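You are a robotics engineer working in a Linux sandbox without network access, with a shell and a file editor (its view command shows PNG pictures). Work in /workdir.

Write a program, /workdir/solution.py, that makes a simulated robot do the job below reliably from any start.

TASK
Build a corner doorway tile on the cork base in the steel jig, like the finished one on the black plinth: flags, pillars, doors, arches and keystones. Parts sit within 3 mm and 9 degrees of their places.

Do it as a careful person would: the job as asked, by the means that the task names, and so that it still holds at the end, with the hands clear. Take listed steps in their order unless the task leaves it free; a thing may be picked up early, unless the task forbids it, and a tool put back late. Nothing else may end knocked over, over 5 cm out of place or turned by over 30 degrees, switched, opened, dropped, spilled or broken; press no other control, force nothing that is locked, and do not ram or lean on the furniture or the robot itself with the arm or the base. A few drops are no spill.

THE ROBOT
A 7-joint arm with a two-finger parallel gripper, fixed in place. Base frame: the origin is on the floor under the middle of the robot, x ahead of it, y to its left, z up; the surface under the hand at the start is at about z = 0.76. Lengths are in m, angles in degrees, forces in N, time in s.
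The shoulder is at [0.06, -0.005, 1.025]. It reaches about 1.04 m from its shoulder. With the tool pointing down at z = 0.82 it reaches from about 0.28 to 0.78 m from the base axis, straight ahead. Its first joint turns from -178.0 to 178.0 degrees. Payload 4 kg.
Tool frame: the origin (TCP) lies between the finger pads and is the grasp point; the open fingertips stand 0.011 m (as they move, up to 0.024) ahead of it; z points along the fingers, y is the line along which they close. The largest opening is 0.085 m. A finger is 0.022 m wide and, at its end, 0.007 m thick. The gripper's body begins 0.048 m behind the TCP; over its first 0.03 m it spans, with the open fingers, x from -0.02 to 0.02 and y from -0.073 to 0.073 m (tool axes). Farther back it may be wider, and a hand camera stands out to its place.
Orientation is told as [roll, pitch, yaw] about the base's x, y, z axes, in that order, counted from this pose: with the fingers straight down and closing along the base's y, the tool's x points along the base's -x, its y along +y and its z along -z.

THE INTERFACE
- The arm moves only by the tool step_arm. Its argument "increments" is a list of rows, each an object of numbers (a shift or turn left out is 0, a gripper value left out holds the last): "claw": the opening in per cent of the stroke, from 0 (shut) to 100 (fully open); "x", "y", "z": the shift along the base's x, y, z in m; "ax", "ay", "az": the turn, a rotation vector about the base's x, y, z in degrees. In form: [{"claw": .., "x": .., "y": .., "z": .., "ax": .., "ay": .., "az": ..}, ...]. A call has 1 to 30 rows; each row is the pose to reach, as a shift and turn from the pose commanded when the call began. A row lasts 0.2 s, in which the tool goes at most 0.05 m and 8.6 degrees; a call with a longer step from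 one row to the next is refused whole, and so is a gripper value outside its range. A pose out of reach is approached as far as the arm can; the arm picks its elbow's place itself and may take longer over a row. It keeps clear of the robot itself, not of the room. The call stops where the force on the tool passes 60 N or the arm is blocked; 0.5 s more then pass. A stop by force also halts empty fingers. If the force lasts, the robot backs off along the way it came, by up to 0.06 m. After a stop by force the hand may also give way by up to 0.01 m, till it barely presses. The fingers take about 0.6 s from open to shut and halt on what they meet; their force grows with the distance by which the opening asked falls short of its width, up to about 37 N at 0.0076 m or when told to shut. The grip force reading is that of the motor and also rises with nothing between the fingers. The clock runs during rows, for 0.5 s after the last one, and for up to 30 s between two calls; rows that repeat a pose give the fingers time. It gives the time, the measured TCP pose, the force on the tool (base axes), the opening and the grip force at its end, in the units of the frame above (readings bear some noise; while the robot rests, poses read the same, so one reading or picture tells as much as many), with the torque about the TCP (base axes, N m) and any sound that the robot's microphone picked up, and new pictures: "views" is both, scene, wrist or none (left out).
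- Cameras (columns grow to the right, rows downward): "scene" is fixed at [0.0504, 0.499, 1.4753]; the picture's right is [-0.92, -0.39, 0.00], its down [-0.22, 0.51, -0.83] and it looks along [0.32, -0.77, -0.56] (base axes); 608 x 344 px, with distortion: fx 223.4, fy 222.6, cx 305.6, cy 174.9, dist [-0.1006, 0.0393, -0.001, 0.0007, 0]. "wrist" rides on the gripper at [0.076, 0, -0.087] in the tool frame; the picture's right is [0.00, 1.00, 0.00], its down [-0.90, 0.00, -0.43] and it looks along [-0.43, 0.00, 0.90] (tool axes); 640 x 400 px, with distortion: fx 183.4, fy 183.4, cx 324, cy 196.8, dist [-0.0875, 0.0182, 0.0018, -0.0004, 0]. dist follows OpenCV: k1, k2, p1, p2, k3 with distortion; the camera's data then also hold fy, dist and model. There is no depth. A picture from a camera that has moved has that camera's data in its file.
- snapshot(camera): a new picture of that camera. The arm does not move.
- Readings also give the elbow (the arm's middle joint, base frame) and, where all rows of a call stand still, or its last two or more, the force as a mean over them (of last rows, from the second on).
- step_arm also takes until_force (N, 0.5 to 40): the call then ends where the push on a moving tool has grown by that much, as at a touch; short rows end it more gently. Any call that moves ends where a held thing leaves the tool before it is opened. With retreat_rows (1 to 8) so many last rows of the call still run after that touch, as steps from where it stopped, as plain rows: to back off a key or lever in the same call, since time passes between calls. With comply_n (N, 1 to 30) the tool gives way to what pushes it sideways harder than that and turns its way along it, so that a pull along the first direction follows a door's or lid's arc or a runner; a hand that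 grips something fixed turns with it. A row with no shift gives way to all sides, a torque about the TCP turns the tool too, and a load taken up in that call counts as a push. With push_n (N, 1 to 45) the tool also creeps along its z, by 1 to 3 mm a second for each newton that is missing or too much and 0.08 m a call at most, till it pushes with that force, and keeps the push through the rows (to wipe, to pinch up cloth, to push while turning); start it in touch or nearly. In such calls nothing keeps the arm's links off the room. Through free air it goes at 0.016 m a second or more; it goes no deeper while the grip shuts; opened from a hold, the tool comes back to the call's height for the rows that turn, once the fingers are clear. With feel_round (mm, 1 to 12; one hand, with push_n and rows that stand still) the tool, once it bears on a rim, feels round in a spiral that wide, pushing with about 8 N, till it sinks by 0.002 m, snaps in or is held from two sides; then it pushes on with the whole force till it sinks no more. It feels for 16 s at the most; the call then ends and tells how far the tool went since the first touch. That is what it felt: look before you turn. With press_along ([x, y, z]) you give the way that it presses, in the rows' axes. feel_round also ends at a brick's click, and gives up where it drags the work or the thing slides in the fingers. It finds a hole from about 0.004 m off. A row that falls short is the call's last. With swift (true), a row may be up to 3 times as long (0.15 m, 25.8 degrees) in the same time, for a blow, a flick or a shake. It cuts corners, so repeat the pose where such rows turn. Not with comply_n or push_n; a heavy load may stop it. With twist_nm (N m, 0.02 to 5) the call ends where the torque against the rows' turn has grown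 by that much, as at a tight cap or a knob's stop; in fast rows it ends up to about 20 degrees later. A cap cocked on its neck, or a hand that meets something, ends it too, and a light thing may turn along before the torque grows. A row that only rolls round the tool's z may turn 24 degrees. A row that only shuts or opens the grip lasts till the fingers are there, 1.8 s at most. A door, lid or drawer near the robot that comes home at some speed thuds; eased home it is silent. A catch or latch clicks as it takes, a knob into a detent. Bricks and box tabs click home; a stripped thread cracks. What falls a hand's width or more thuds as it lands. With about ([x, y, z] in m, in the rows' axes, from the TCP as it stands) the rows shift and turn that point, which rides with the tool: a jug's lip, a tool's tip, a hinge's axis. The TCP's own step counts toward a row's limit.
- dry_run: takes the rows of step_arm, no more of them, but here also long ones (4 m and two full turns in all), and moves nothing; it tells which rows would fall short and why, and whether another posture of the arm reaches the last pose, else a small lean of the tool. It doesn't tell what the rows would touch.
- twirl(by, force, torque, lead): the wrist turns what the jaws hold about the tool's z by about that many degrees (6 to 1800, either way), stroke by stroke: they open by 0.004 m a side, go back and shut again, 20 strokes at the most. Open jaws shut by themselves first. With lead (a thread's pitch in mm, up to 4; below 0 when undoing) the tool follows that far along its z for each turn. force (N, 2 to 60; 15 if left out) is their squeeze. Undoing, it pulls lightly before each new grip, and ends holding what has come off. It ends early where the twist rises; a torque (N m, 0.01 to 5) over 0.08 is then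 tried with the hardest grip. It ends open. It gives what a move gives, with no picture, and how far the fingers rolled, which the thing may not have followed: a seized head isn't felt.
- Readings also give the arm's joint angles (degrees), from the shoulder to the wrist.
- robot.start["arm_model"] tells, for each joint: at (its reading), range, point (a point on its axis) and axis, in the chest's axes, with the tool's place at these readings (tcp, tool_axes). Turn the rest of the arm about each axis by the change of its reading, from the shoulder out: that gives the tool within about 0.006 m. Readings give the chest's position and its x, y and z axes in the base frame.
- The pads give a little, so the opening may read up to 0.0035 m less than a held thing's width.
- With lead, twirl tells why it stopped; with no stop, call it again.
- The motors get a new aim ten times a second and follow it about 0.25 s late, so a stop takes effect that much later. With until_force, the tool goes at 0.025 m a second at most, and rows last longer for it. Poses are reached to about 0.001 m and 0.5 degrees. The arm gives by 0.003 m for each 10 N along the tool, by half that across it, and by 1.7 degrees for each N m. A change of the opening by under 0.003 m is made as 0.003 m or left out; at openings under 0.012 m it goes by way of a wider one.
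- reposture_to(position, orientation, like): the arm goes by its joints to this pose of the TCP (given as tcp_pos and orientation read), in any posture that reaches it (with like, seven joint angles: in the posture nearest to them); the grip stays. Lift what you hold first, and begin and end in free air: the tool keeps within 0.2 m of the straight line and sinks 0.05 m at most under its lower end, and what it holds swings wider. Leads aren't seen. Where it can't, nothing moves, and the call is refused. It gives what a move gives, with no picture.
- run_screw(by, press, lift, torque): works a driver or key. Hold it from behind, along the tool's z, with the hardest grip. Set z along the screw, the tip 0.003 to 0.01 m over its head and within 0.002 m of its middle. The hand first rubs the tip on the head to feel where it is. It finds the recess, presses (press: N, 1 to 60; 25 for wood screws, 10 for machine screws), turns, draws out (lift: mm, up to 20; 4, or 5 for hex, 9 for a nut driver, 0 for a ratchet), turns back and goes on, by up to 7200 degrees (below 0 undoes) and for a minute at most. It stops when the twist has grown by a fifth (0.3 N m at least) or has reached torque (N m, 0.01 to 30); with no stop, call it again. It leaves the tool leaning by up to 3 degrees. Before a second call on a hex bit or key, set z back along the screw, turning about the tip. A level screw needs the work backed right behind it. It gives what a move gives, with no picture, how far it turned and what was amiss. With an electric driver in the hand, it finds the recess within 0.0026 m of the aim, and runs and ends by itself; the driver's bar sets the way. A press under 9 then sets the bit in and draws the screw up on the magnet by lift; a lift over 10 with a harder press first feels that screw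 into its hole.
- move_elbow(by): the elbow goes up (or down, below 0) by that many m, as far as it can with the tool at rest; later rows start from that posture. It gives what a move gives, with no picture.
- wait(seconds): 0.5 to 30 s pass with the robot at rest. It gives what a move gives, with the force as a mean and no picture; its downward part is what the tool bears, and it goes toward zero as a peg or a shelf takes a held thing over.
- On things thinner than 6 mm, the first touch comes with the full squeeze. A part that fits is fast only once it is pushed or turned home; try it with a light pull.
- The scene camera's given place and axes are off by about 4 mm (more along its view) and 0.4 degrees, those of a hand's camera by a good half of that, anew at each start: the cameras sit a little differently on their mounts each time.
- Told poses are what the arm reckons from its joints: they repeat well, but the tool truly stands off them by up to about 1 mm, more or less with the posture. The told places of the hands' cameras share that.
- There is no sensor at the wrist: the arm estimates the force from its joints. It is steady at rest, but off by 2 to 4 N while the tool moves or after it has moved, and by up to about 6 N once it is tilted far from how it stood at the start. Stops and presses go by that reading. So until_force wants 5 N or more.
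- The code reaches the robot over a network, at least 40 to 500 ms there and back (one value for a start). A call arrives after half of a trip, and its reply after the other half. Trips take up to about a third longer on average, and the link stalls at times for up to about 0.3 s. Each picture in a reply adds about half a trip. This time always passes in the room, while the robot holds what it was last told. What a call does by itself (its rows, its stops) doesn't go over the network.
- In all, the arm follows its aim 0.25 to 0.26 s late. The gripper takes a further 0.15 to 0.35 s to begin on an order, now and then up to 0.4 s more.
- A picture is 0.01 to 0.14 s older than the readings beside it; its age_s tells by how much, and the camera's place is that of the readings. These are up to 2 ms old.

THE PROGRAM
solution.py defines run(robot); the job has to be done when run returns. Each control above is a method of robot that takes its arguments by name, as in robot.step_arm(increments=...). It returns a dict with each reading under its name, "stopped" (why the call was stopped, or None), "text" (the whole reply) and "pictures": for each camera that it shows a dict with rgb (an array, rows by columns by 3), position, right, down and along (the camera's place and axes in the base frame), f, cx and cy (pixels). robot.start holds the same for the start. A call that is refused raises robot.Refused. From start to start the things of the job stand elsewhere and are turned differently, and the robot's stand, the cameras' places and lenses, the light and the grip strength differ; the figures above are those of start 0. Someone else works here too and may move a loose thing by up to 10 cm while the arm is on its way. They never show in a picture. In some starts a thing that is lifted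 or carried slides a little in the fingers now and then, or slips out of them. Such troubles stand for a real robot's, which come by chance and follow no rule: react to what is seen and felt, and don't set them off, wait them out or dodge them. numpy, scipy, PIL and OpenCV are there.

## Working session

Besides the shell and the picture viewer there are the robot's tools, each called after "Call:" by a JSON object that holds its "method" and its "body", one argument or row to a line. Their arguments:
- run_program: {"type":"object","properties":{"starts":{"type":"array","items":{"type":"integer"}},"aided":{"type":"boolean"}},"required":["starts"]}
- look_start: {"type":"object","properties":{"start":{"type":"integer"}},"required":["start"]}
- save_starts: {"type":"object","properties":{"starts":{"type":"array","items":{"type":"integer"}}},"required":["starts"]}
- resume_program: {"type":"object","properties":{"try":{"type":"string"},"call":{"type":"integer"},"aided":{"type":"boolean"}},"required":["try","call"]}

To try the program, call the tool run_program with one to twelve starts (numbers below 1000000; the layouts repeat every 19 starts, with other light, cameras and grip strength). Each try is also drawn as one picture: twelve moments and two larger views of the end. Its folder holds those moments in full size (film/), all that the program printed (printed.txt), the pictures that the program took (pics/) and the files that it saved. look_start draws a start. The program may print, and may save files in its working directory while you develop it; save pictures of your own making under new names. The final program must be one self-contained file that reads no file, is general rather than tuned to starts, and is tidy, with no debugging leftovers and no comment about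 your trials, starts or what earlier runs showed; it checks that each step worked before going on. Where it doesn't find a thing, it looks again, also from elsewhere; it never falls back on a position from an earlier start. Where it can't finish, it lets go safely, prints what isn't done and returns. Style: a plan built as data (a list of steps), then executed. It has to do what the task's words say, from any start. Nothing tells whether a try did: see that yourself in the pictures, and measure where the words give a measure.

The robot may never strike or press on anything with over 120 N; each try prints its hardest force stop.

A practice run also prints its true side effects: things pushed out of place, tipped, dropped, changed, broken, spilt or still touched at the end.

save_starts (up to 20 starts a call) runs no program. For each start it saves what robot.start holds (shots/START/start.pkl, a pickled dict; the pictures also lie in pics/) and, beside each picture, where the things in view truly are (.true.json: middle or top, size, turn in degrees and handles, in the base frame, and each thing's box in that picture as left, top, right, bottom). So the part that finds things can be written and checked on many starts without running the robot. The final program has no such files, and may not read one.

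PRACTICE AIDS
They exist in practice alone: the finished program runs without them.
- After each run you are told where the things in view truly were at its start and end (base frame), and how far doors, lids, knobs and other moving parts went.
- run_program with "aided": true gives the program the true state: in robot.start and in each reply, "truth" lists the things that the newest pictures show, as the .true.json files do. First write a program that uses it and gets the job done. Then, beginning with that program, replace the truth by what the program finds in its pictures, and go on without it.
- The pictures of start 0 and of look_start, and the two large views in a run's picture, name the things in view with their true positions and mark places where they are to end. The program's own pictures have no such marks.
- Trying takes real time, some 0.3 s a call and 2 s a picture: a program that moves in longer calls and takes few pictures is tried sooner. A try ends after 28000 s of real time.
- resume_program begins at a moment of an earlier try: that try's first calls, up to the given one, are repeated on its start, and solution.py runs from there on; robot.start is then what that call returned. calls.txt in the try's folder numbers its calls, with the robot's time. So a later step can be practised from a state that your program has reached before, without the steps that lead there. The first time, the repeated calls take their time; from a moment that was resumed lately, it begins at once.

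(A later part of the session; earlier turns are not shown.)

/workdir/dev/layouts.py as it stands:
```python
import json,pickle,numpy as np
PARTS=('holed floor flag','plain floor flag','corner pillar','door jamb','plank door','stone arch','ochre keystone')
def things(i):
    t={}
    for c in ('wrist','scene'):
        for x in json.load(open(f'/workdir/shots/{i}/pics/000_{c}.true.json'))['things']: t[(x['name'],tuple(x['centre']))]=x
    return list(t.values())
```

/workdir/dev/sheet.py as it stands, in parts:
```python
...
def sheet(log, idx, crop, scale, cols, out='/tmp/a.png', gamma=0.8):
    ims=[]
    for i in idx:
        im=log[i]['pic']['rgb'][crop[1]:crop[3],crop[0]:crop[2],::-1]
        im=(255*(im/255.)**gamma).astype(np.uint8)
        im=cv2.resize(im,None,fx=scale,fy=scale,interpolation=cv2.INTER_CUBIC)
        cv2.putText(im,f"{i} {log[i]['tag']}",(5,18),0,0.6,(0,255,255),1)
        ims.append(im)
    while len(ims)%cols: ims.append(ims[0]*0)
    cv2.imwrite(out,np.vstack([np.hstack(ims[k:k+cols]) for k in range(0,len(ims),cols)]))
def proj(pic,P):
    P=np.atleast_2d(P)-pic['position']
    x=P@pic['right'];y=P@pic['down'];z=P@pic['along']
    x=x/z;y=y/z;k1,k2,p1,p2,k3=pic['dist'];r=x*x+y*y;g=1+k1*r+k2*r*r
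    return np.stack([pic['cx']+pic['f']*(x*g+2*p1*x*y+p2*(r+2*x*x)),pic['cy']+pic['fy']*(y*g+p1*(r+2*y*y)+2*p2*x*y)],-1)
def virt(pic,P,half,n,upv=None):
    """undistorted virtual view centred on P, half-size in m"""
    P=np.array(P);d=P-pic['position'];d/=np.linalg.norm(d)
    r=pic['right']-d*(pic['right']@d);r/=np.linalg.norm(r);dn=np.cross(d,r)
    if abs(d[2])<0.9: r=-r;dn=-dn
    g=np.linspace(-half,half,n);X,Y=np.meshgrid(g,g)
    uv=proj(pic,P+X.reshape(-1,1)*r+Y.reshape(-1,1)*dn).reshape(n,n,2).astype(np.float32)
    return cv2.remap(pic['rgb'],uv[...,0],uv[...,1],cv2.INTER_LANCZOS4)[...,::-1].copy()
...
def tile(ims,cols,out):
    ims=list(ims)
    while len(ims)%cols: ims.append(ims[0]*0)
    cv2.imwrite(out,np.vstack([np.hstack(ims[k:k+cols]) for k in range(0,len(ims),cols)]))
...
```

View /tmp/a.png

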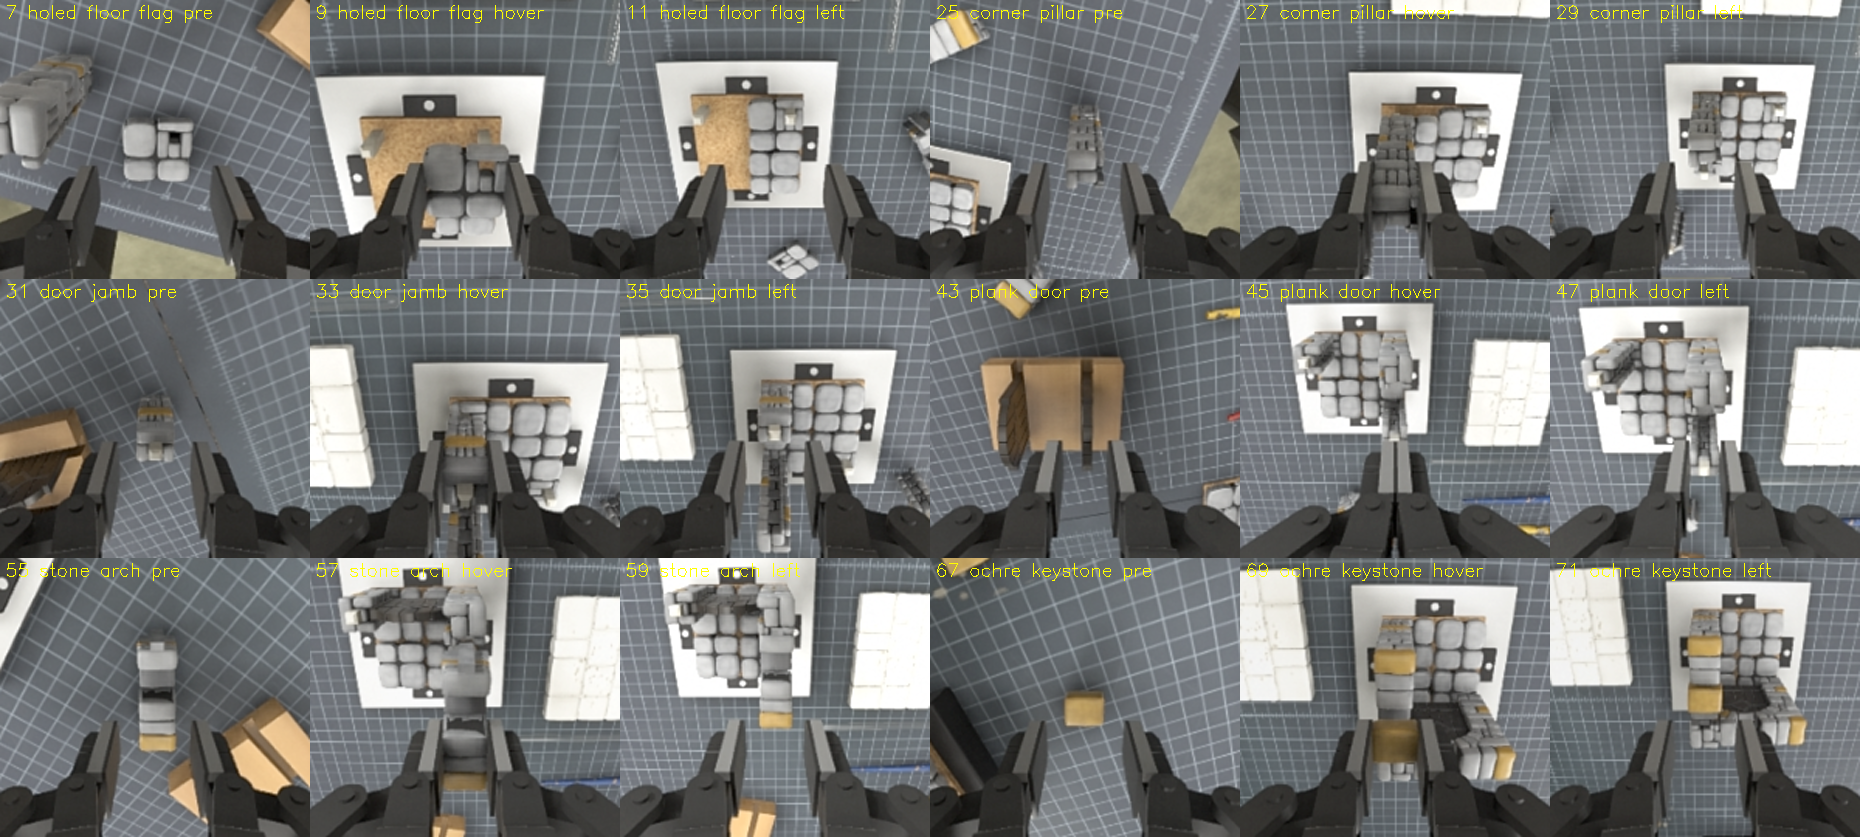

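```bash
cd /workdir && cat dev/ex2.py; cat > /tmp/v.py <<'E'
import sys; sys.path.insert(0,'dev')
from sheet import *
log=pickle.load(open('runs/004_start12/log.pkl','rb'))
for i,l in enumerate(log): print(i,l['tag'],np.round(l['pic']['position'],3),np.round(l['pic']['along'],2))
E
python3 /tmp/v.py; python3 -c "import torch" ; python3 -c "import numba"; python3 -c "import sklearn"; which gcc g++ cc; pip list 2>/dev/null | head -50
```

```text
def run(robot):
    a = Arm(robot)
    things = [('pillar', (0.271, -0.252, 0.815), 149), ('jamb', (0.397, -0.143, 0.80), 75), ('jig', (0.421, -0.251, 0.78), -135),
              ('arch', (0.474, -0.029, 0.775), 137), ('flag', (0.428, -0.081, 0.765), -9), ('key', (0.548, -0.12, 0.768), -64), ('door', (0.239, -0.376, 0.80), -147)]
    a.go([0.4, -0.2, 0.95], 90)
    for name, S, y0 in things:
        az = math.degrees(math.atan2(S[1], S[0] - 0.06))
        yaws = sorted([az + 180 + wrap(y0 + k * 90 - az - 180) for k in range(4)], reverse=a.yaw > az + 180)
        for yaw in yaws:
            for tilt, dist, up in [(0, .14, 25), (45, .11, 22)]:
                t = a.look(S, yaw, tilt, dist, up=up)
                zmin = 0.865 if name in ('pillar', 'door', 'jamb', 'jig') else 0.845
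                if t[2] < zmin:
                    d = 0.01
                    while t[2] < zmin:
                        t = a.look(S, yaw, tilt, dist + d, up=up); d += 0.005
                a.go([a.p[0], a.p[1], 0.90], None, a.tilt)
                a.go([t[0], t[1], 0.90], yaw, tilt)
                r = a.go(t, yaw, tilt)
                a.snap(f'{name} {wrap(yaw - y0):.0f} {tilt}')
    a.save()
0 pillar -180 0 [ 0.27  -0.251  0.954] [ 0.37 -0.22 -0.9 ]
1 pillar -180 45 [ 0.213 -0.217  0.91 ] [ 0.74 -0.45 -0.5 ]
2 pillar -90 0 [ 0.289 -0.243  0.968] [ 0.13  0.21 -0.97]
3 pillar -90 45 [ 0.24  -0.324  0.909] [ 0.44  0.74 -0.51]
4 pillar 0 0 [ 0.266 -0.248  0.967] [-0.22  0.13 -0.97]
5 pillar 0 45 [ 0.348 -0.298  0.909] [-0.74  0.45 -0.5 ]
6 pillar 90 0 [ 0.324 -0.252  0.946] [-0.48 -0.22 -0.85]
7 pillar 90 45 [ 0.363 -0.188  0.885] [-0.73 -0.62 -0.29]
8 jamb -180 0 [ 0.457 -0.132  0.945] [-0.41 -0.34 -0.85]
9 jamb -180 45 [ 0.475 -0.058  0.87 ] [-0.53 -0.8  -0.29]
10 jamb 90 0 [ 0.394 -0.16   0.945] [-0.34  0.41 -0.85]
11 jamb 90 45 [ 0.467 -0.18   0.87 ] [-0.8   0.53 -0.29]
12 jamb 0 0 [ 0.365 -0.098  0.945] [ 0.4   0.34 -0.85]
13 jamb 0 45 [ 0.345 -0.171  0.87 ] [ 0.53  0.8  -0.29]
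14 jamb -90 0 [ 0.427 -0.069  0.945] [ 0.34 -0.41 -0.85]
15 jamb -90 45 [ 0.367 -0.053  0.919] [ 0.74 -0.51 -0.44]
16 jig -180 0 [ 0.425 -0.179  0.987] [ 0.41 -0.01 -0.91]
17 jig -180 45 [ 0.344 -0.258  0.922] [ 0.81  0.38 -0.44]
18 jig -90 0 [ 0.397 -0.247  0.987] [ 0.01  0.41 -0.91]
19 jig -90 45 [ 0.478 -0.327  0.922] [-0.38  0.81 -0.44]
20 jig 0 0 [ 0.466 -0.273  0.986] [-0.41  0.01 -0.91]
21 jig 0 45 [ 0.546 -0.193  0.922] [-0.81 -0.38 -0.44]
22 jig 90 0 [ 0.535 -0.172  0.94 ] [-0.56 -0.57 -0.6 ]
23 jig 90 45 [ 0.464 -0.1    0.934] [-0.26 -0.87 -0.42]
24 arch -180 0 [0.588 0.055 0.922] [-0.54 -0.59 -0.6 ]
25 arch -180 45 [0.528 0.111 0.912] [-0.23 -0.88 -0.42]
26 arch 90 0 [ 0.477 -0.1    0.921] [-0.59  0.54 -0.6 ]
27 arch 90 45 [ 0.529 -0.044  0.913] [-0.87  0.24 -0.44]
28 arch 0 0 [0.318 0.01  0.92 ] [ 0.56  0.57 -0.6 ]
29 arch 0 45 [ 0.378 -0.046  0.914] [ 0.25  0.86 -0.44]
30 arch -90 0 [0.433 0.165 0.92 ] [ 0.57 -0.56 -0.6 ]
31 arch -90 45 [0.395 0.121 0.965] [ 0.79 -0.32 -0.53]
32 flag 0 0 [0.529 0.079 0.964] [-0.28 -0.76 -0.58]
33 flag 0 45 [0.435 0.094 0.965] [ 0.17 -0.83 -0.52]
34 flag 90 0 [0.329 0.098 0.963] [ 0.76 -0.29 -0.58]
35 flag 90 45 [0.315 0.005 0.966] [ 0.83  0.17 -0.53]
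36 flag -180 0 [ 0.31  -0.101  0.964] [ 0.28  0.76 -0.58]
37 flag -180 45 [ 0.403 -0.116  0.965] [-0.17  0.83 -0.53]
38 flag -90 0 [ 0.51  -0.121  0.964] [-0.76  0.28 -0.58]
39 flag -90 45 [ 0.524 -0.028  0.965] [-0.83 -0.17 -0.53]
40 key 0 0 [ 0.656 -0.08   0.963] [-0.77 -0.2  -0.6 ]
41 key 0 45 [0.615 0.003 0.968] [-0.57 -0.62 -0.54]
42 key -90 0 [ 0.475 -0.176  0.962] [-0.2   0.77 -0.6 ]
43 key -90 45 [ 0.545 -0.142  0.969] [-0.55  0.61 -0.58]
44 key -180 0 [0.369 0.005 0.959] [ 0.81  0.12 -0.57]
45 key -180 45 [ 0.41  -0.078  0.97 ] [ 0.6   0.55 -0.58]
46 key 90 0 [0.558 0.097 0.96 ] [ 0.12 -0.81 -0.57]
47 key 90 45 [0.474 0.057 0.971] [ 0.55 -0.6  -0.58]
48 door 90 0 [ 0.345 -0.33   0.982] [-0.79 -0.22 -0.57]
49 door 90 45 [ 0.309 -0.273  1.01 ] [-0.56 -0.57 -0.6 ]
50 door -180 0 [ 0.237 -0.156  1.   ] [ 0.17 -0.82 -0.54]
51 door -180 45 [ 0.217 -0.17   1.004] [ 0.3  -0.74 -0.61]
52 door -90 0 [ 0.191 -0.169  1.003] [ 0.4  -0.71 -0.58]
53 door -90 45 [ 0.245 -0.254  1.065] [ 0.05 -0.16 -0.98]
54 door 0 0 [ 0.13  -0.421  1.003] [ 0.71  0.4  -0.58]
55 door 0 45 [ 0.216 -0.366  1.065] [ 0.16  0.05 -0.99]Traceback (most recent call last):
  File "<string>", line 1, in <module>
    import torch
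ModuleNotFoundError: No module named 'torch'
Traceback (most recent call last):
  File "<string>", line 1, in <module>
    import numba
ModuleNotFoundError: No module named 'numba'
Traceback (most recent call last):
  File "<string>", line 1, in <module>
    import sklearn
ModuleNotFoundError: No module named 'sklearn'
which: no gcc in (/usr/local/sbin:/usr/local/bin:/usr/sbin:/usr/bin:/sbin:/bin)
which: no g++ in (/usr/local/sbin:/usr/local/bin:/usr/sbin:/usr/bin:/sbin:/bin)
which: no cc in (/usr/local/sbin:/usr/local/bin:/usr/sbin:/usr/bin:/sbin:/bin)
```

```bash
cd /workdir && python3 -c "
import pickle,numpy as np
for i in (0,5):
    s=pickle.load(open(f'shots/{i}/start.pkl','rb'))
    for k,v in s.items():
        if k not in('pictures','truth','text'): print(k,v)
    print({k:v for k,v in s['pictures']['wrist'].items() if k!='rgb'})
for i in range(19):
    s=pickle.load(open(f'shots/{i}/start.pkl','rb'))
    p=s['pictures']['wrist']
    print(i,s['chest position'],s['arm_model']['joints'][1]['point'] if 'joints' in s['arm_model'] else '',p['f'],p['fy'],p['cx'],p['cy'],p['dist'],s['joint angles'])
"; cat dev/ex8.py; cat runs/010_start0/printed.txt | head -40
```

```text
stopped None
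time_s 0.0
tcp_pos [0.4769, -0.1336, 1.0839]
orientation [0.0, 0.0, 0.1]
ft_force [0.0, 0.0, 0.0]
torque [0.0, 0.0, 0.0]
grip_width 0.0851
gripper_force 0.1
joint angles [1.6, 18.0, 28.0, 79.5, -8.3, 84.5, -153.9]
elbow [0.1929, -0.0021, 1.424]
chest position [0.0001, 0.0001, 1.0249]
chest axes [[1.0, 0.0002, 0.0], [-0.0002, 1.0, 0.0], [0.0, 0.0, 1.0]]
arm_model {'at': [1.65, 17.95, 28.02, 79.51, -8.34, 84.55, -153.93], 'range': [[-175.0, 175.0], [-126.0, 126.0], [-175.0, 175.0], [2.0, 145.0], [-175.0, 175.0], [-117.0, 117.0], [-175.0, 175.0]], 'point': [[0.06, 0.0, -0.1284], [0.0602, -0.0054, 0.0], [0.1252, -0.0099, 0.2001], [0.1927, -0.0023, 0.3994], [0.3818, -0.0876, 0.3788], [0.4767, -0.1336, 0.3688], [0.4769, -0.1336, 0.2013]], 'axis': [[0.0, 0.0, 1.0], [-0.0287, 0.9996, 0.0], [-0.3081, -0.0089, -0.9513], [0.4214, 0.8953, -0.1448], [-0.8948, 0.4364, 0.0943], [0.4383, 0.8988, -0.0004], [-0.0005, 0.0006, 1.0]], 'slides': [False, False, False, False, False, False, False], 'tcp': [0.4769, -0.1337, 0.0593], 'tool_axes': [[-1.0, -0.0012, -0.0005], [-0.0012, 1.0, -0.0006], [0.0005, -0.0006, -1.0]]}
{'position': array([ 0.401 , -0.1341,  1.1707]), 'right': array([-1.7e-03,  1.0e+00, -2.0e-04]), 'down': array([0.9023, 0.0017, 0.4311]), 'along': array([ 4.311e-01,  6.000e-04, -9.023e-01]), 'f': 183.4, 'cx': 324.0, 'cy': 196.8, 'fy': 183.4, 'dist': array([-0.0875,  0.0182,  0.0018, -0.0004,  0.    ]), 'model': 'radial', 'age_s': 0.03}
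stopped None
time_s 0.0
tcp_pos [-0.0951, -0.4499, 1.033]
orientation [-0.1, -0.1, -0.1]
ft_force [0.0, 0.0, 0.0]
torque [0.0, 0.0, 0.0]
grip_width 0.0852
gripper_force 0.0
joint angles [-97.5, 23.8, 18.1, 79.4, -7.5, 77.9, -64.3]
elbow [0.0321, -0.1699, 1.409]
chest position [0.0001, 0.0001, 1.0249]
chest axes [[1.0, -0.0004, 0.0], [0.0004, 1.0, 0.0], [0.0, 0.0, 1.0]]
arm_model {'at': [-97.5, 23.84, 18.07, 79.36, -7.45, 77.89, -64.35], 'range': [[-175.0, 175.0], [-126.0, 126.0], [-175.0, 175.0], [2.0, 145.0], [-175.0, 175.0], [-117.0, 117.0], [-175.0, 175.0]], 'point': [[0.06, 0.0, -0.1284], [0.0547, 0.0007, 0.0], [0.0372, -0.0828, 0.1924], [0.0319, -0.1696, 0.3841], [-0.0506, -0.356, 0.3398], [-0.0953, -0.4494, 0.3177], [-0.095, -0.4498, 0.1502]], 'axis': [[0.0, 0.0, 1.0], [0.9914, -0.1306, 0.0], [0.0528, 0.4007, -0.9147], [0.9055, -0.4054, -0.1254], [0.4236, 0.8815, 0.2087], [0.9012, -0.4334, 0.0015], [-0.0009, 0.0016, 1.0]], 'slides': [False, False, False, False, False, False, False], 'tcp': [-0.0949, -0.45, 0.0082], 'tool_axes': [[-1.0, 0.0005, -0.0009], [0.0005, 1.0, -0.0016], [0.0009, -0.0016, -1.0]]}
{'position': array([-0.1714, -0.4496,  1.1198]), 'right': array([ 9.0e-04,  1.0e+00, -2.5e-03]), 'down': array([9.021e-01, 3.000e-04, 4.315e-01]), 'along': array([ 0.4315, -0.0026, -0.9021]), 'f': 183.4, 'cx': 324.0, 'cy': 196.8, 'fy': 183.4, 'dist': array([-0.0875,  0.0182,  0.0018, -0.0004,  0.    ]), 'model': 'radial', 'age_s': 0.072}
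0 [0.0001, 0.0001, 1.0249]  183.4 183.4 324.0 196.8 [-0.0875  0.0182  0.0018 -0.0004  0.    ] [1.6, 18.0, 28.0, 79.5, -8.3, 84.5, -153.9]
1 [0.0, -0.0, 1.0247]  183.4 183.4 324.0 196.8 [-0.0875  0.0182  0.0018 -0.0004  0.    ] [-26.6, 24.9, -63.0, 90.9, 22.6, 78.2, 141.0]
2 [-0.0001, 0.0, 1.0249]  183.4 183.4 324.0 196.8 [-0.0875  0.0182  0.0018 -0.0004  0.    ] [-55.2, 14.9, 3.8, 97.5, -1.0, 67.6, -120.7]
3 [-0.0001, -0.0001, 1.0249]  183.4 183.4 324.0 196.8 [-0.0875  0.0182  0.0018 -0.0004  0.    ] [-8.9, 26.3, -48.0, 80.7, 19.4, 81.6, 141.0]
4 [0.0001, 0.0001, 1.0248]  183.4 183.4 324.0 196.8 [-0.0875  0.0182  0.0018 -0.0004  0.    ] [-49.3, 18.5, 23.5, 79.0, -7.3, 84.0, -107.5]
5 [0.0001, 0.0001, 1.0249]  183.4 183.4 324.0 196.8 [-0.0875  0.0182  0.0018 -0.0004  0.    ] [-97.5, 23.8, 18.1, 79.4, -7.5, 77.9, -64.3]
6 [-0.0, 0.0, 1.0247]  183.4 183.4 324.0 196.8 [-0.0875  0.0182  0.0018 -0.0004  0.    ] [-89.4, 8.0, -0.1, 89.8, 0.0, 82.2, -90.6]
7 [-0.0002, 0.0001, 1.025]  183.4 183.4 324.0 196.8 [-0.0875  0.0182  0.0018 -0.0004  0.    ] [-72.3, 17.4, 21.5, 79.7, -6.4, 84.2, -86.5]
8 [0.0001, 0.0001, 1.0247]  183.4 183.4 324.0 196.8 [-0.0875  0.0182  0.0018 -0.0004  0.    ] [-83.9, 21.1, 0.0, 87.6, 0.0, 71.3, -96.1]
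9 [0.0001, -0.0001, 1.0249]  183.4 183.4 324.0 196.8 [-0.0875  0.0182  0.0018 -0.0004  0.    ] [-15.2, 26.6, 30.8, 72.2, -13.3, 84.6, -135.4]
10 [-0.0002, -0.0, 1.0248]  183.4 183.4 324.0 196.8 [-0.0875  0.0182  0.0018 -0.0004  0.    ] [-75.3, 18.2, 0.3, 82.1, -0.1, 79.7, -104.4]
11 [-0.0001, -0.0, 1.0245]  183.4 183.4 324.0 196.8 [-0.0875  0.0182  0.0018 -0.0004  0.    ] [-42.0, 13.2, 3.0, 81.2, -0.7, 85.6, -135.0]
12 [-0.0, -0.0, 1.0248]  183.4 183.4 324.0 196.8 [-0.0875  0.0182  0.0018 -0.0004  0.    ] [7.2, 27.9, 40.6, 77.5, -17.9, 81.1, -147.2]
13 [0.0, -0.0, 1.025]  183.4 183.4 324.0 196.8 [-0.0875  0.0182  0.0018 -0.0004  0.    ] [-72.0, 5.7, 1.3, 91.1, -0.1, 83.2, -106.8]
14 [-0.0, -0.0001, 1.0246]  183.4 183.4 324.0 196.8 [-0.0875  0.0182  0.0018 -0.0004  0.    ] [-96.8, 9.4, 0.5, 89.6, -0.1, 81.3, -82.4]
15 [-0.0, -0.0001, 1.0249]  183.4 183.4 324.0 196.8 [-0.0875  0.0182  0.0018 -0.0004  0.    ] [-27.8, 22.5, -64.5, 80.3, 20.3, 89.6, 145.1]
16 [-0.0, -0.0, 1.025]  183.4 183.4 324.0 196.8 [-0.0875  0.0182  0.0018 -0.0004  0.    ] [-51.7, 18.6, 4.0, 89.1, -1.4, 72.4, -124.0]
17 [-0.0001, -0.0, 1.0247]  183.4 183.4 324.0 196.8 [-0.0875  0.0182  0.0018 -0.0004  0.    ] [-76.3, 20.3, 1.5, 80.8, -0.5, 79.0, -102.2]
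18 [0.0, 0.0001, 1.0248]  183.4 183.4 324.0 196.8 [-0.0875  0.0182  0.0018 -0.0004  0.    ] [-61.4, 17.3, 0.4, 88.2, -0.2, 74.4, -118.1]
TABLE = 0.76
def tip_ahead(width):
    return 0.011 + math.sqrt(0.05715**2 - (width / 2 - 0.005)**2) - 0.0431 - 0.001

def run(robot):
    a = Arm(robot)
    T = list(robot.start['truth'])
    spot = np.array([0.47, -0.40, TABLE])
    def truth(name, p):
        c = [t for t in a.last.get('truth') or a.log[-1]['truth'] if t['name'] == name]
        return min(c, key=lambda t: np.linalg.norm(np.array(t['centre']) - p))
    def upright_posture():
        j = a.last['joint angles']
        if abs(j[2]) > 25:
            a.take(robot.move_elbow(by=0.3)); print('   elbow', j, a.last['joint angles'])
    def looks(name, c, Rp, tag):
        az = azimuth(c)
        for k, (roll, off) in enumerate(((0, 0.0), (0, 0.07))):
            R = tool(az + 180 + roll); p = tcp_for_camera(c, R) + R[:, 0] * off; p[2] = 0.85 if k == 0 else 0.86
            a.go([a.p[0], a.p[1], 0.90]); a.go([p[0], p[1], 0.90], R); upright_posture(); a.go(p, R)
            r = a.snap(f'{name} {tag}'); a.last['truth'] = r['truth']; t = truth(name, c)
            a.log[-1].update(centre=t['centre'], Rp=Rp.copy())
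        print('   now', t['centre'], t['yaw'], t['tilt'], t['foot_top_z'], 'expected', c.round(3))
        return t
    def flip(name, t, Rp, size, axis, spot):
        c = np.array(t['centre']); size = np.array(size) / 1000
        ext = lambda R, d: float(np.abs(R.T @ d) @ size) / 2
        y = Rp[:, axis]; best = None
        for s in (1, -1):
            yaw = math.degrees(math.atan2(s * y[1], s * y[0])) - 90
            if name in sign and sign[name] != s: continue
            if best is None or abs(wrap(yaw - azimuth(c) - 180)) < abs(wrap(best - azimuth(c) - 180)): best = yaw; ss = s
        sign[name] = ss
        R1 = tool(best, 35); w = size[axis]
        R2 = tool(azimuth(spot) + 180, -55)
        Rn = R2 @ R1.T @ Rp
        d_new = Rp @ (Rn.T @ [0, 0, 1.0])
        h_old, h_new = ext(Rp, np.array([0, 0, 1.0])), ext(Rp, d_new)
        tip = c + np.array([0, 0, 0.008 - h_old]) + d_new * (max(0.0105, h_new - 0.008) - h_new)
        p = tip - R1[:, 2] * tip_ahead(w)
        a.go([a.p[0], a.p[1], 0.90]); a.go([p[0], p[1], 0.89], R1, claw=min(100, (w + 0.012) / 0.00085)); a.go(p + [0, 0, 0.03], R1); a.go(p, R1, step=0.01, until_force=8)
        print('   pick', ((a.p - p) * 1000).round(1), turn_between(R1, a.R).round(1), a.last['joint angles'], a.last['stopped'])
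        a.grip(0); print('   grip', a.last['grip_width'])
        rel = R1.T @ (c - a.p)
        a.go([a.p[0], a.p[1], 0.89], R1)
        cn = spot + [0, 0, h_new]; q = cn - R2 @ rel
        a.go([q[0], q[1], 0.89], R2); a.go(q + [0, 0, 0.01], R2); a.go(q - [0, 0, 0.003], R2, step=0.005, until_force=6)
        print('   put', ((a.p - q) * 1000).round(1), turn_between(R2, a.R).round(1), a.last['joint angles'], a.last['grip_width'])
        a.grip(min(100, (w + 0.012) / 0.00085)); a.go(a.p - R2[:, 2] * 0.02 + [0, 0, 0.03])
        return Rn, cn
    sign = {}
    r = robot.dry_run(increments=[dict(x=0.1), dict(x=0.5), dict(x=0.1, az=90)]); print(r)
    try:
        for name, k, size, axis, n, spot in [('door jamb', 0, (19, 19, 56), 1, 4, (0.421, -0.369)), ('corner pillar', 0, (19, 19, 76), 1, 3, (0.33, -0.30)), ('holed floor flag', 1, (37, 37, 9), 1, 2, (0.40, -0.25)),
                                    ('plain floor flag', 0, (37, 37, 9), 1, 2, (0.46, -0.18)), ('stone arch', 0, (60, 19, 28), 0, 3, (0.56, -0.10)), ('ochre keystone', 0, (17, 21, 17), 1, 3, (0.591, -0.175))]:
            t = [t for t in T if t['name'] == name][k]; Rp = rz(t['yaw']); print(name)
            a.go([a.p[0], a.p[1], 0.92]); a.go(np.r_[t['centre'][:2], 0.92], tool(azimuth(t['centre']) + 180)); a.snap('find')
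            for i in range(n):
                Rp, c = flip(name, t, Rp, size, axis, np.r_[spot, TABLE])
                t = looks(name, c, Rp, f'up {Rp[2].round()}')
    finally:
        a.save()
{'stopped': None, 'text': 'would fall short: row 2, 3 (row 2: joint 6 at its end (1 is at the shoulder); short by 0.296 m and 0.0 degrees; another posture of the arm reaches the last pose)', 'would fall short': 'row 2, 3 (row 2: joint 6 at its end (1 is at the shoulder); short by 0.296 m and 0.0 degrees; another posture of the arm reaches the last pose)', 'truth': [{'name': 'holed floor flag', 'centre': [0.737, -0.218, 0.764], 'size': [0.037, 0.037, 0.009], 'yaw': -71.0, 'tilt': 0, 'foot_top_z': [0.76, 0.769]}, {'name': 'holed floor flag', 'centre': [0.372, -0.244, 0.764], 'size': [0.037, 0.037, 0.009], 'yaw': 50.0, 'tilt': 0, 'foot_top_z': [0.76, 0.769]}, {'name': 'holed floor flag', 'centre': [0.651, -0.204, 0.764], 'size': [0.037, 0.037, 0.009], 'yaw': -179.0, 'tilt': 0, 'foot_top_z': [0.76, 0.769]}, {'name': 'plain floor flag', 'centre': [0.445, -0.176, 0.764], 'size': [0.037, 0.037, 0.009], 'yaw': -29.0, 'tilt': 0, 'foot_top_z': [0.76, 0.769]}, {'name': 'corner pillar', 'centre': [0.288, -0.418, 0.798], 'size': [0.019, 0.019, 0.076], 'yaw': 59.0, 'tilt': 0, 'foot_top_z': [0.76, 0.836]}, {'name': 'door jamb', 'centre': [0.421, -0.369, 0.788], 'size': [0.019, 0.019, 0.056], 'yaw': -46.0, 'tilt': 0, 'foot_top_z': [0.76, 0.816]}, {'name': 'door jamb', 'centre': [0.315, -0.385, 0.788], 'size': [0.019, 0.019, 0.056], 'yaw': 18.0, 'tilt': 0, 'foot_top_z': [0.76, 0.816]}, {'name': 'plank door', 'centre': [0.38, -0.479, 0.795], 'size': [0.044, 0.006, 0.06], 'yaw': -174.0, 'tilt': 0, 'foot_top_z': [0.765, 0.825]}, {'name': 'plank door', 'centre': [0.375, -0.437, 0.795], 'size': [0.044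, 0.006, 0.06], 'yaw': -174.0, 'tilt': 0, 'foot_top_z': [0.765, 0.825]}, {'name': 'stone arch', 'centre': [0.625, -0.089, 0.774], 'size': [0.06, 0.019, 0.028], 'yaw': 121.0, 'tilt': 0, 'foot_top_z': [0.76, 0.788]}, {'name': 'stone arch', 'centre': [0.259, -0.355, 0.774], 'size': [0.06, 0.019, 0.028], 'yaw': 82.0, 'tilt': 0, 'foot_top_z': [0.76, 0.788]}, {'name': 'ochre keystone', 'centre': [0.591, -0.175, 0.768], 'size': [0.018, 0.021, 0.017], 'yaw': -66.0, 'tilt': 0, 'foot_top_z': [0.76, 0.777]}, {'name': 'ochre keystone', 'centre': [0.665, -0.317, 0.768], 'size': [0.018, 0.021, 0.017], 'yaw': -60.0, 'tilt': 0, 'foot_top_z': [0.76, 0.777]}, {'name': 'steel tile jig', 'centre': [0.527, -0.286, 0.777], 'size': [0.12, 0.12, 0.033], 'yaw': -135.0, 'tilt': 0, 'foot_top_z': [0.76, 0.793]}, {'name': 'finished sample tile', 'centre': [0.728, -0.056, 0.818], 'size': [0.104, 0.104, 0.115], 'yaw': -135.0, 'tilt': 0, 'foot_top_z': [0.76, 0.875]}, {'name': 'rough plaster cast', 'centre': [0.608, -0.396, 0.766], 'size': [0.102, 0.076, 0.013], 'yaw': -135.0, 'tilt': 0, 'foot_top_z': [0.76, 0.773]}], 'pictures': {}}
door jamb
   pick [-0.6 -0.1 -0.8] [0.3 0.  0.3] [-46.4, 75.7, -2.3, 30.8, 1.8, 108.7, -0.5] None
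   grip 0.0189
   put [1.  0.1 0.1] [0.1 0.2 0.1] [-43.7, 54.8, 2.9, 139.8, 1.4, -69.5, -2.4] 0.0189
   now [0.421, -0.37, 0.769] 134.0 90 [0.76, 0.779] expected [ 0.421 -0.369  0.77 ]
   pick [-0.3 -0.5  0.1] [0.  0.  0.1] [-46.0, 73.5, -0.9, 35.8, 1.0, 105.8, 0.0] None
   grip 0.0192
   put [-0.2  0.6  2.1] [ 0.  -0.2 -0. ] [-45.1, 53.9, 1.2, 144.0, 0.8, -73.0, -1.0] 0.0189
   elbow [-87.6, 69.5, -98.4, 99.0, -111.7, -94.4, 120.5] [-63.1, 29.5, -25.1, 99.6, -165.2, -54.2, 166.4]
   elbow [-72.7, 44.4, -48.7, 84.6, -145.4, -67.1, 152.6] [-57.3, 36.4, -19.1, 85.5, -167.2, -60.3, 169.6]
   now [0.394, -0.343, 0.769] -46.0 90 [0.76, 0.779] expected [ 0.421 -0.369  0.788]
   pick [ 0.7  0.3 17.2] [-0.1  0.1 -0.5] [-59.2, 74.5, -43.1, 47.5, -146.8, -103.5, 161.3] stopped in row 3: the force on the tool changed by as much as was asked; the commanded pose now lies on the row's line, as far along as the tool got
   grip 0.0192
   put [ 0.5  0.7 11. ] [-0.2  0.1  0. ] [-74.2, 64.5, -39.3, 142.8, -13.1, -77.7, 36.9] 0.0
   elbow [-88.5, 60.1, -87.5, 98.9, -119.4, -83.3, 126.1] [-60.7, 29.0, -21.9, 99.7, -167.0, -53.9, 167.8]
   elbow [-71.1, 43.2, -45.7, 84.6, -147.6, -66.0, 154.5] [-61.3, 37.9, -26.5, 85.1, -161.8, -61.4, 165.6]
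   now [0.38, -0.399, 0.769] -46.0 90 [0.76, 0.779] expected [ 0.421 -0.369  0.77 ]
   pick [ 0.3 -0.2 26.2] [-0.   0.2 -0.1] [-59.2, 74.6, -37.8, 37.0, -147.7, -110.4, 170.8] stopped in row 2: the force on the tool changed by as much as was asked; the commanded pose now lies on the row's line, as far along as the tool got
   grip 0.0
   put [ 2.2 -4.9 77.2] [ 2.5  2.4 -0.1] [-93.0, 76.0, -85.5, 145.1, -43.3, -86.4, 74.9] 0.0
   elbow [-88.7, 61.9, -89.8, 99.1, -117.8, -85.1, 124.7] [-62.6, 29.3, -24.7, 99.7, -165.5, -54.1, 166.3]
   elbow [-72.3, 44.2, -48.4, 84.7, -145.5, -66.8, 152.8] [-54.8, 36.0, -15.0, 85.6, -169.8, -59.8, 171.8]
   now [0.38, -0.398, 0.769] -47.0 90 [0.76, 0.779] expected [ 0.421 -0.369  0.788]
corner pillar
   pick [-0.8  0.6  0.2] [-0.3 -0.1 -0.4] [-102.9, 73.3, -60.2, 71.7, -152.1, -77.7, 110.0] None
   grip 0.0189
Traceback (most recent call last):
  File "solution.py", line 132, in run
    Rp, c = flip(name, t, Rp, size, axis, np.r_[spot, TABLE])
            ~~~~^^^^^^^^^^^^^^^^^^^^^^^^^^^^^^^^^^^^^^^^^^^^^
  File "solution.py", line 120, in flip
    a.go([q[0], q[1], 0.89], R2); a.go(q + [0, 0, 0.01], R2); a.go(q - [0, 0, 0.003], R2, step=0.005, until_force=6)
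                                                              ~~~~^^^^^^^^^^^^^^^^^^^^^^^^^^^^^^^^^^^^^^^^^^^^^^^^^^
  File "solution.py", line 62, in go
    return s.follow(way[1:], **kw)
```

```bash
cd /workdir && cat > /tmp/v.py <<'E'
import sys; sys.path.insert(0,'dev')
from sheet import *
log=pickle.load(open('runs/004_start12/log.pkl','rb'))
ims=[]
def add(idx,P,half):
    for i in idx:
        im=(255*(virt(log[i]['pic'],P,half,380)/255.)**0.8).astype(np.uint8); cv2.putText(im,f"{i} {log[i]['tag']}",(5,18),0,0.6,(0,255,255),1);ims.append(im)
add([1,3,5,7],(0.271,-0.252,0.805),0.042)
add([9,11,13,15],(0.397,-0.143,0.79),0.035)
add([24,26,28,29],(0.474,-0.029,0.775),0.038)
tile(ims,4,'/tmp/a.png')
E
python3 /tmp/v.py
```

```text
(no output)
```

View /tmp/a.png

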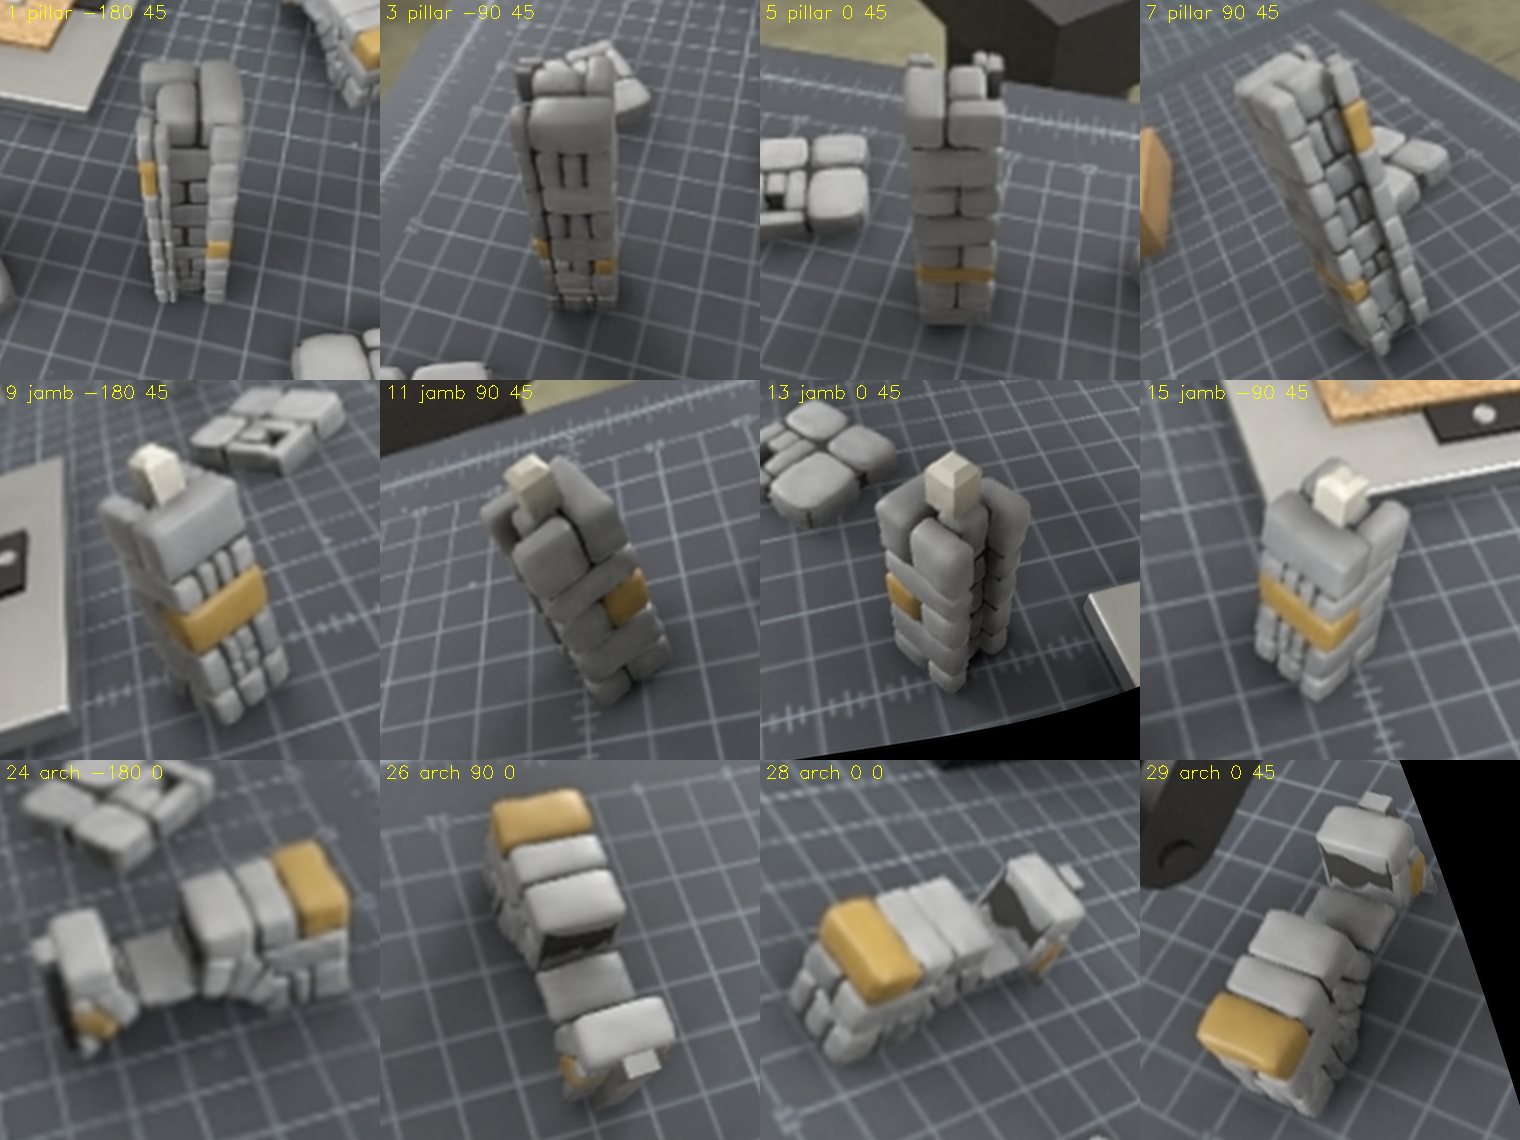

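```bash
cd /workdir && cat > /tmp/v.py <<'E'
import sys; sys.path.insert(0,'dev')
from sheet import *
from layouts import *
ims=[]
for i in range(19):
    s=pickle.load(open(f'shots/{i}/start.pkl','rb')); p=s['pictures']['wrist']; T=things(i)
    im=p['rgb'].astype(float)
    def at(P):
        uv=proj(p,np.array(P)).round().astype(int); ok=(uv[:,0]>5)&(uv[:,0]<635)&(uv[:,1]>5)&(uv[:,1]<222)
        return im[uv[ok,1],uv[ok,0]]
    rng=np.random.default_rng(0)
    fl=[np.array(t['centre'])+[*rng.uniform(-.01,.01,2),.004] for t in T if 'floor flag' in t['name'] for k in range(60)]
    ma=[np.array(t['centre'][:2]+[.76])+[.04*np.cos(a),.04*np.sin(a),0] for t in T if t['name'] in PARTS for a in np.arange(0,6.28,.1)]
    f,m=at(fl),at(ma)
    hand=np.median(im[340:395,290:350].reshape(-1,3),0)
    print(i,'stone',np.percentile(f,70,axis=0).round() if len(f) else None,'mat',np.median(m,0) if len(m) else None,'hand',hand,'noise',im[350:390,300:340].std((0,1)).round(1))
    ims.append(cv2.resize(p['rgb'][...,::-1],None,fx=.6,fy=.6,interpolation=cv2.INTER_AREA))
tile(ims,5,'/tmp/a.png')
E
python3 /tmp/v.py
```

```text
0 stone [126. 126. 124.] mat [56. 59. 62.] hand [16. 15. 13.] noise [1.3 1.3 1.3]
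1 stone [202. 202. 206.] mat [ 93.  97. 106.] hand [33. 31. 29.] noise [1.5 1.6 1.6]
2 stone [197. 196. 196.] mat [86. 91. 98.] hand [30. 29. 26.] noise [2.9 2.9 2.7]
3 stone [190. 197. 202.] mat [ 90.5 100.  110. ] hand [32. 32. 30.] noise [2.4 2.4 2.4]
4 stone None mat [87. 87. 91.] hand [35. 31. 28.] noise [1.7 1.6 1.6]
5 stone None mat [101. 105. 110.] hand [33. 32. 29.] noise [2.6 2.6 2.7]
6 stone [153. 153. 153.] mat [81. 83. 88.] hand [25. 24. 23.] noise [1.5 1.5 1.5]
7 stone [204. 204. 207.] mat [100. 104. 113.] hand [44. 43. 40.] noise [2.4 2.4 2.5]
8 stone None mat [107. 111. 125.] hand [40. 38. 36.] noise [1.6 1.6 1.6]
9 stone [163. 155. 148.] mat [79. 79. 80.] hand [29. 26. 21.] noise [2.3 2.1 2.1]
10 stone [163. 168. 173.] mat [79. 85. 94.] hand [28. 29. 28.] noise [2.1 2.2 2.4]
11 stone [183. 180. 182.] mat [84. 87. 94.] hand [29. 27. 25.] noise [2.7 2.8 2.8]
12 stone [178. 178. 176.] mat [76. 81. 85.] hand [26. 25. 22.] noise [1.5 1.4 1.4]
13 stone [161. 163. 166.] mat [76. 81. 89.] hand [26. 25. 23.] noise [2.  2.  2.1]
14 stone None mat [60. 64. 70.] hand [14. 14. 13.] noise [1.4 1.4 1.4]
15 stone [154. 159. 165.] mat [75. 81. 89.] hand [26. 26. 24.] noise [2.3 2.2 2.3]
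16 stone [166. 164. 168.] mat [76. 79. 87.] hand [19. 18. 16.] noise [1.6 1.5 1.4]
17 stone [193. 199. 215.] mat [ 93. 100. 116.] hand [29. 29. 30.] noise [1.9 1.9 2.1]
18 stone [174. 167. 164.] mat [84. 84. 87.] hand [34. 30. 27.] noise [1.9 1.8 1.8]
```

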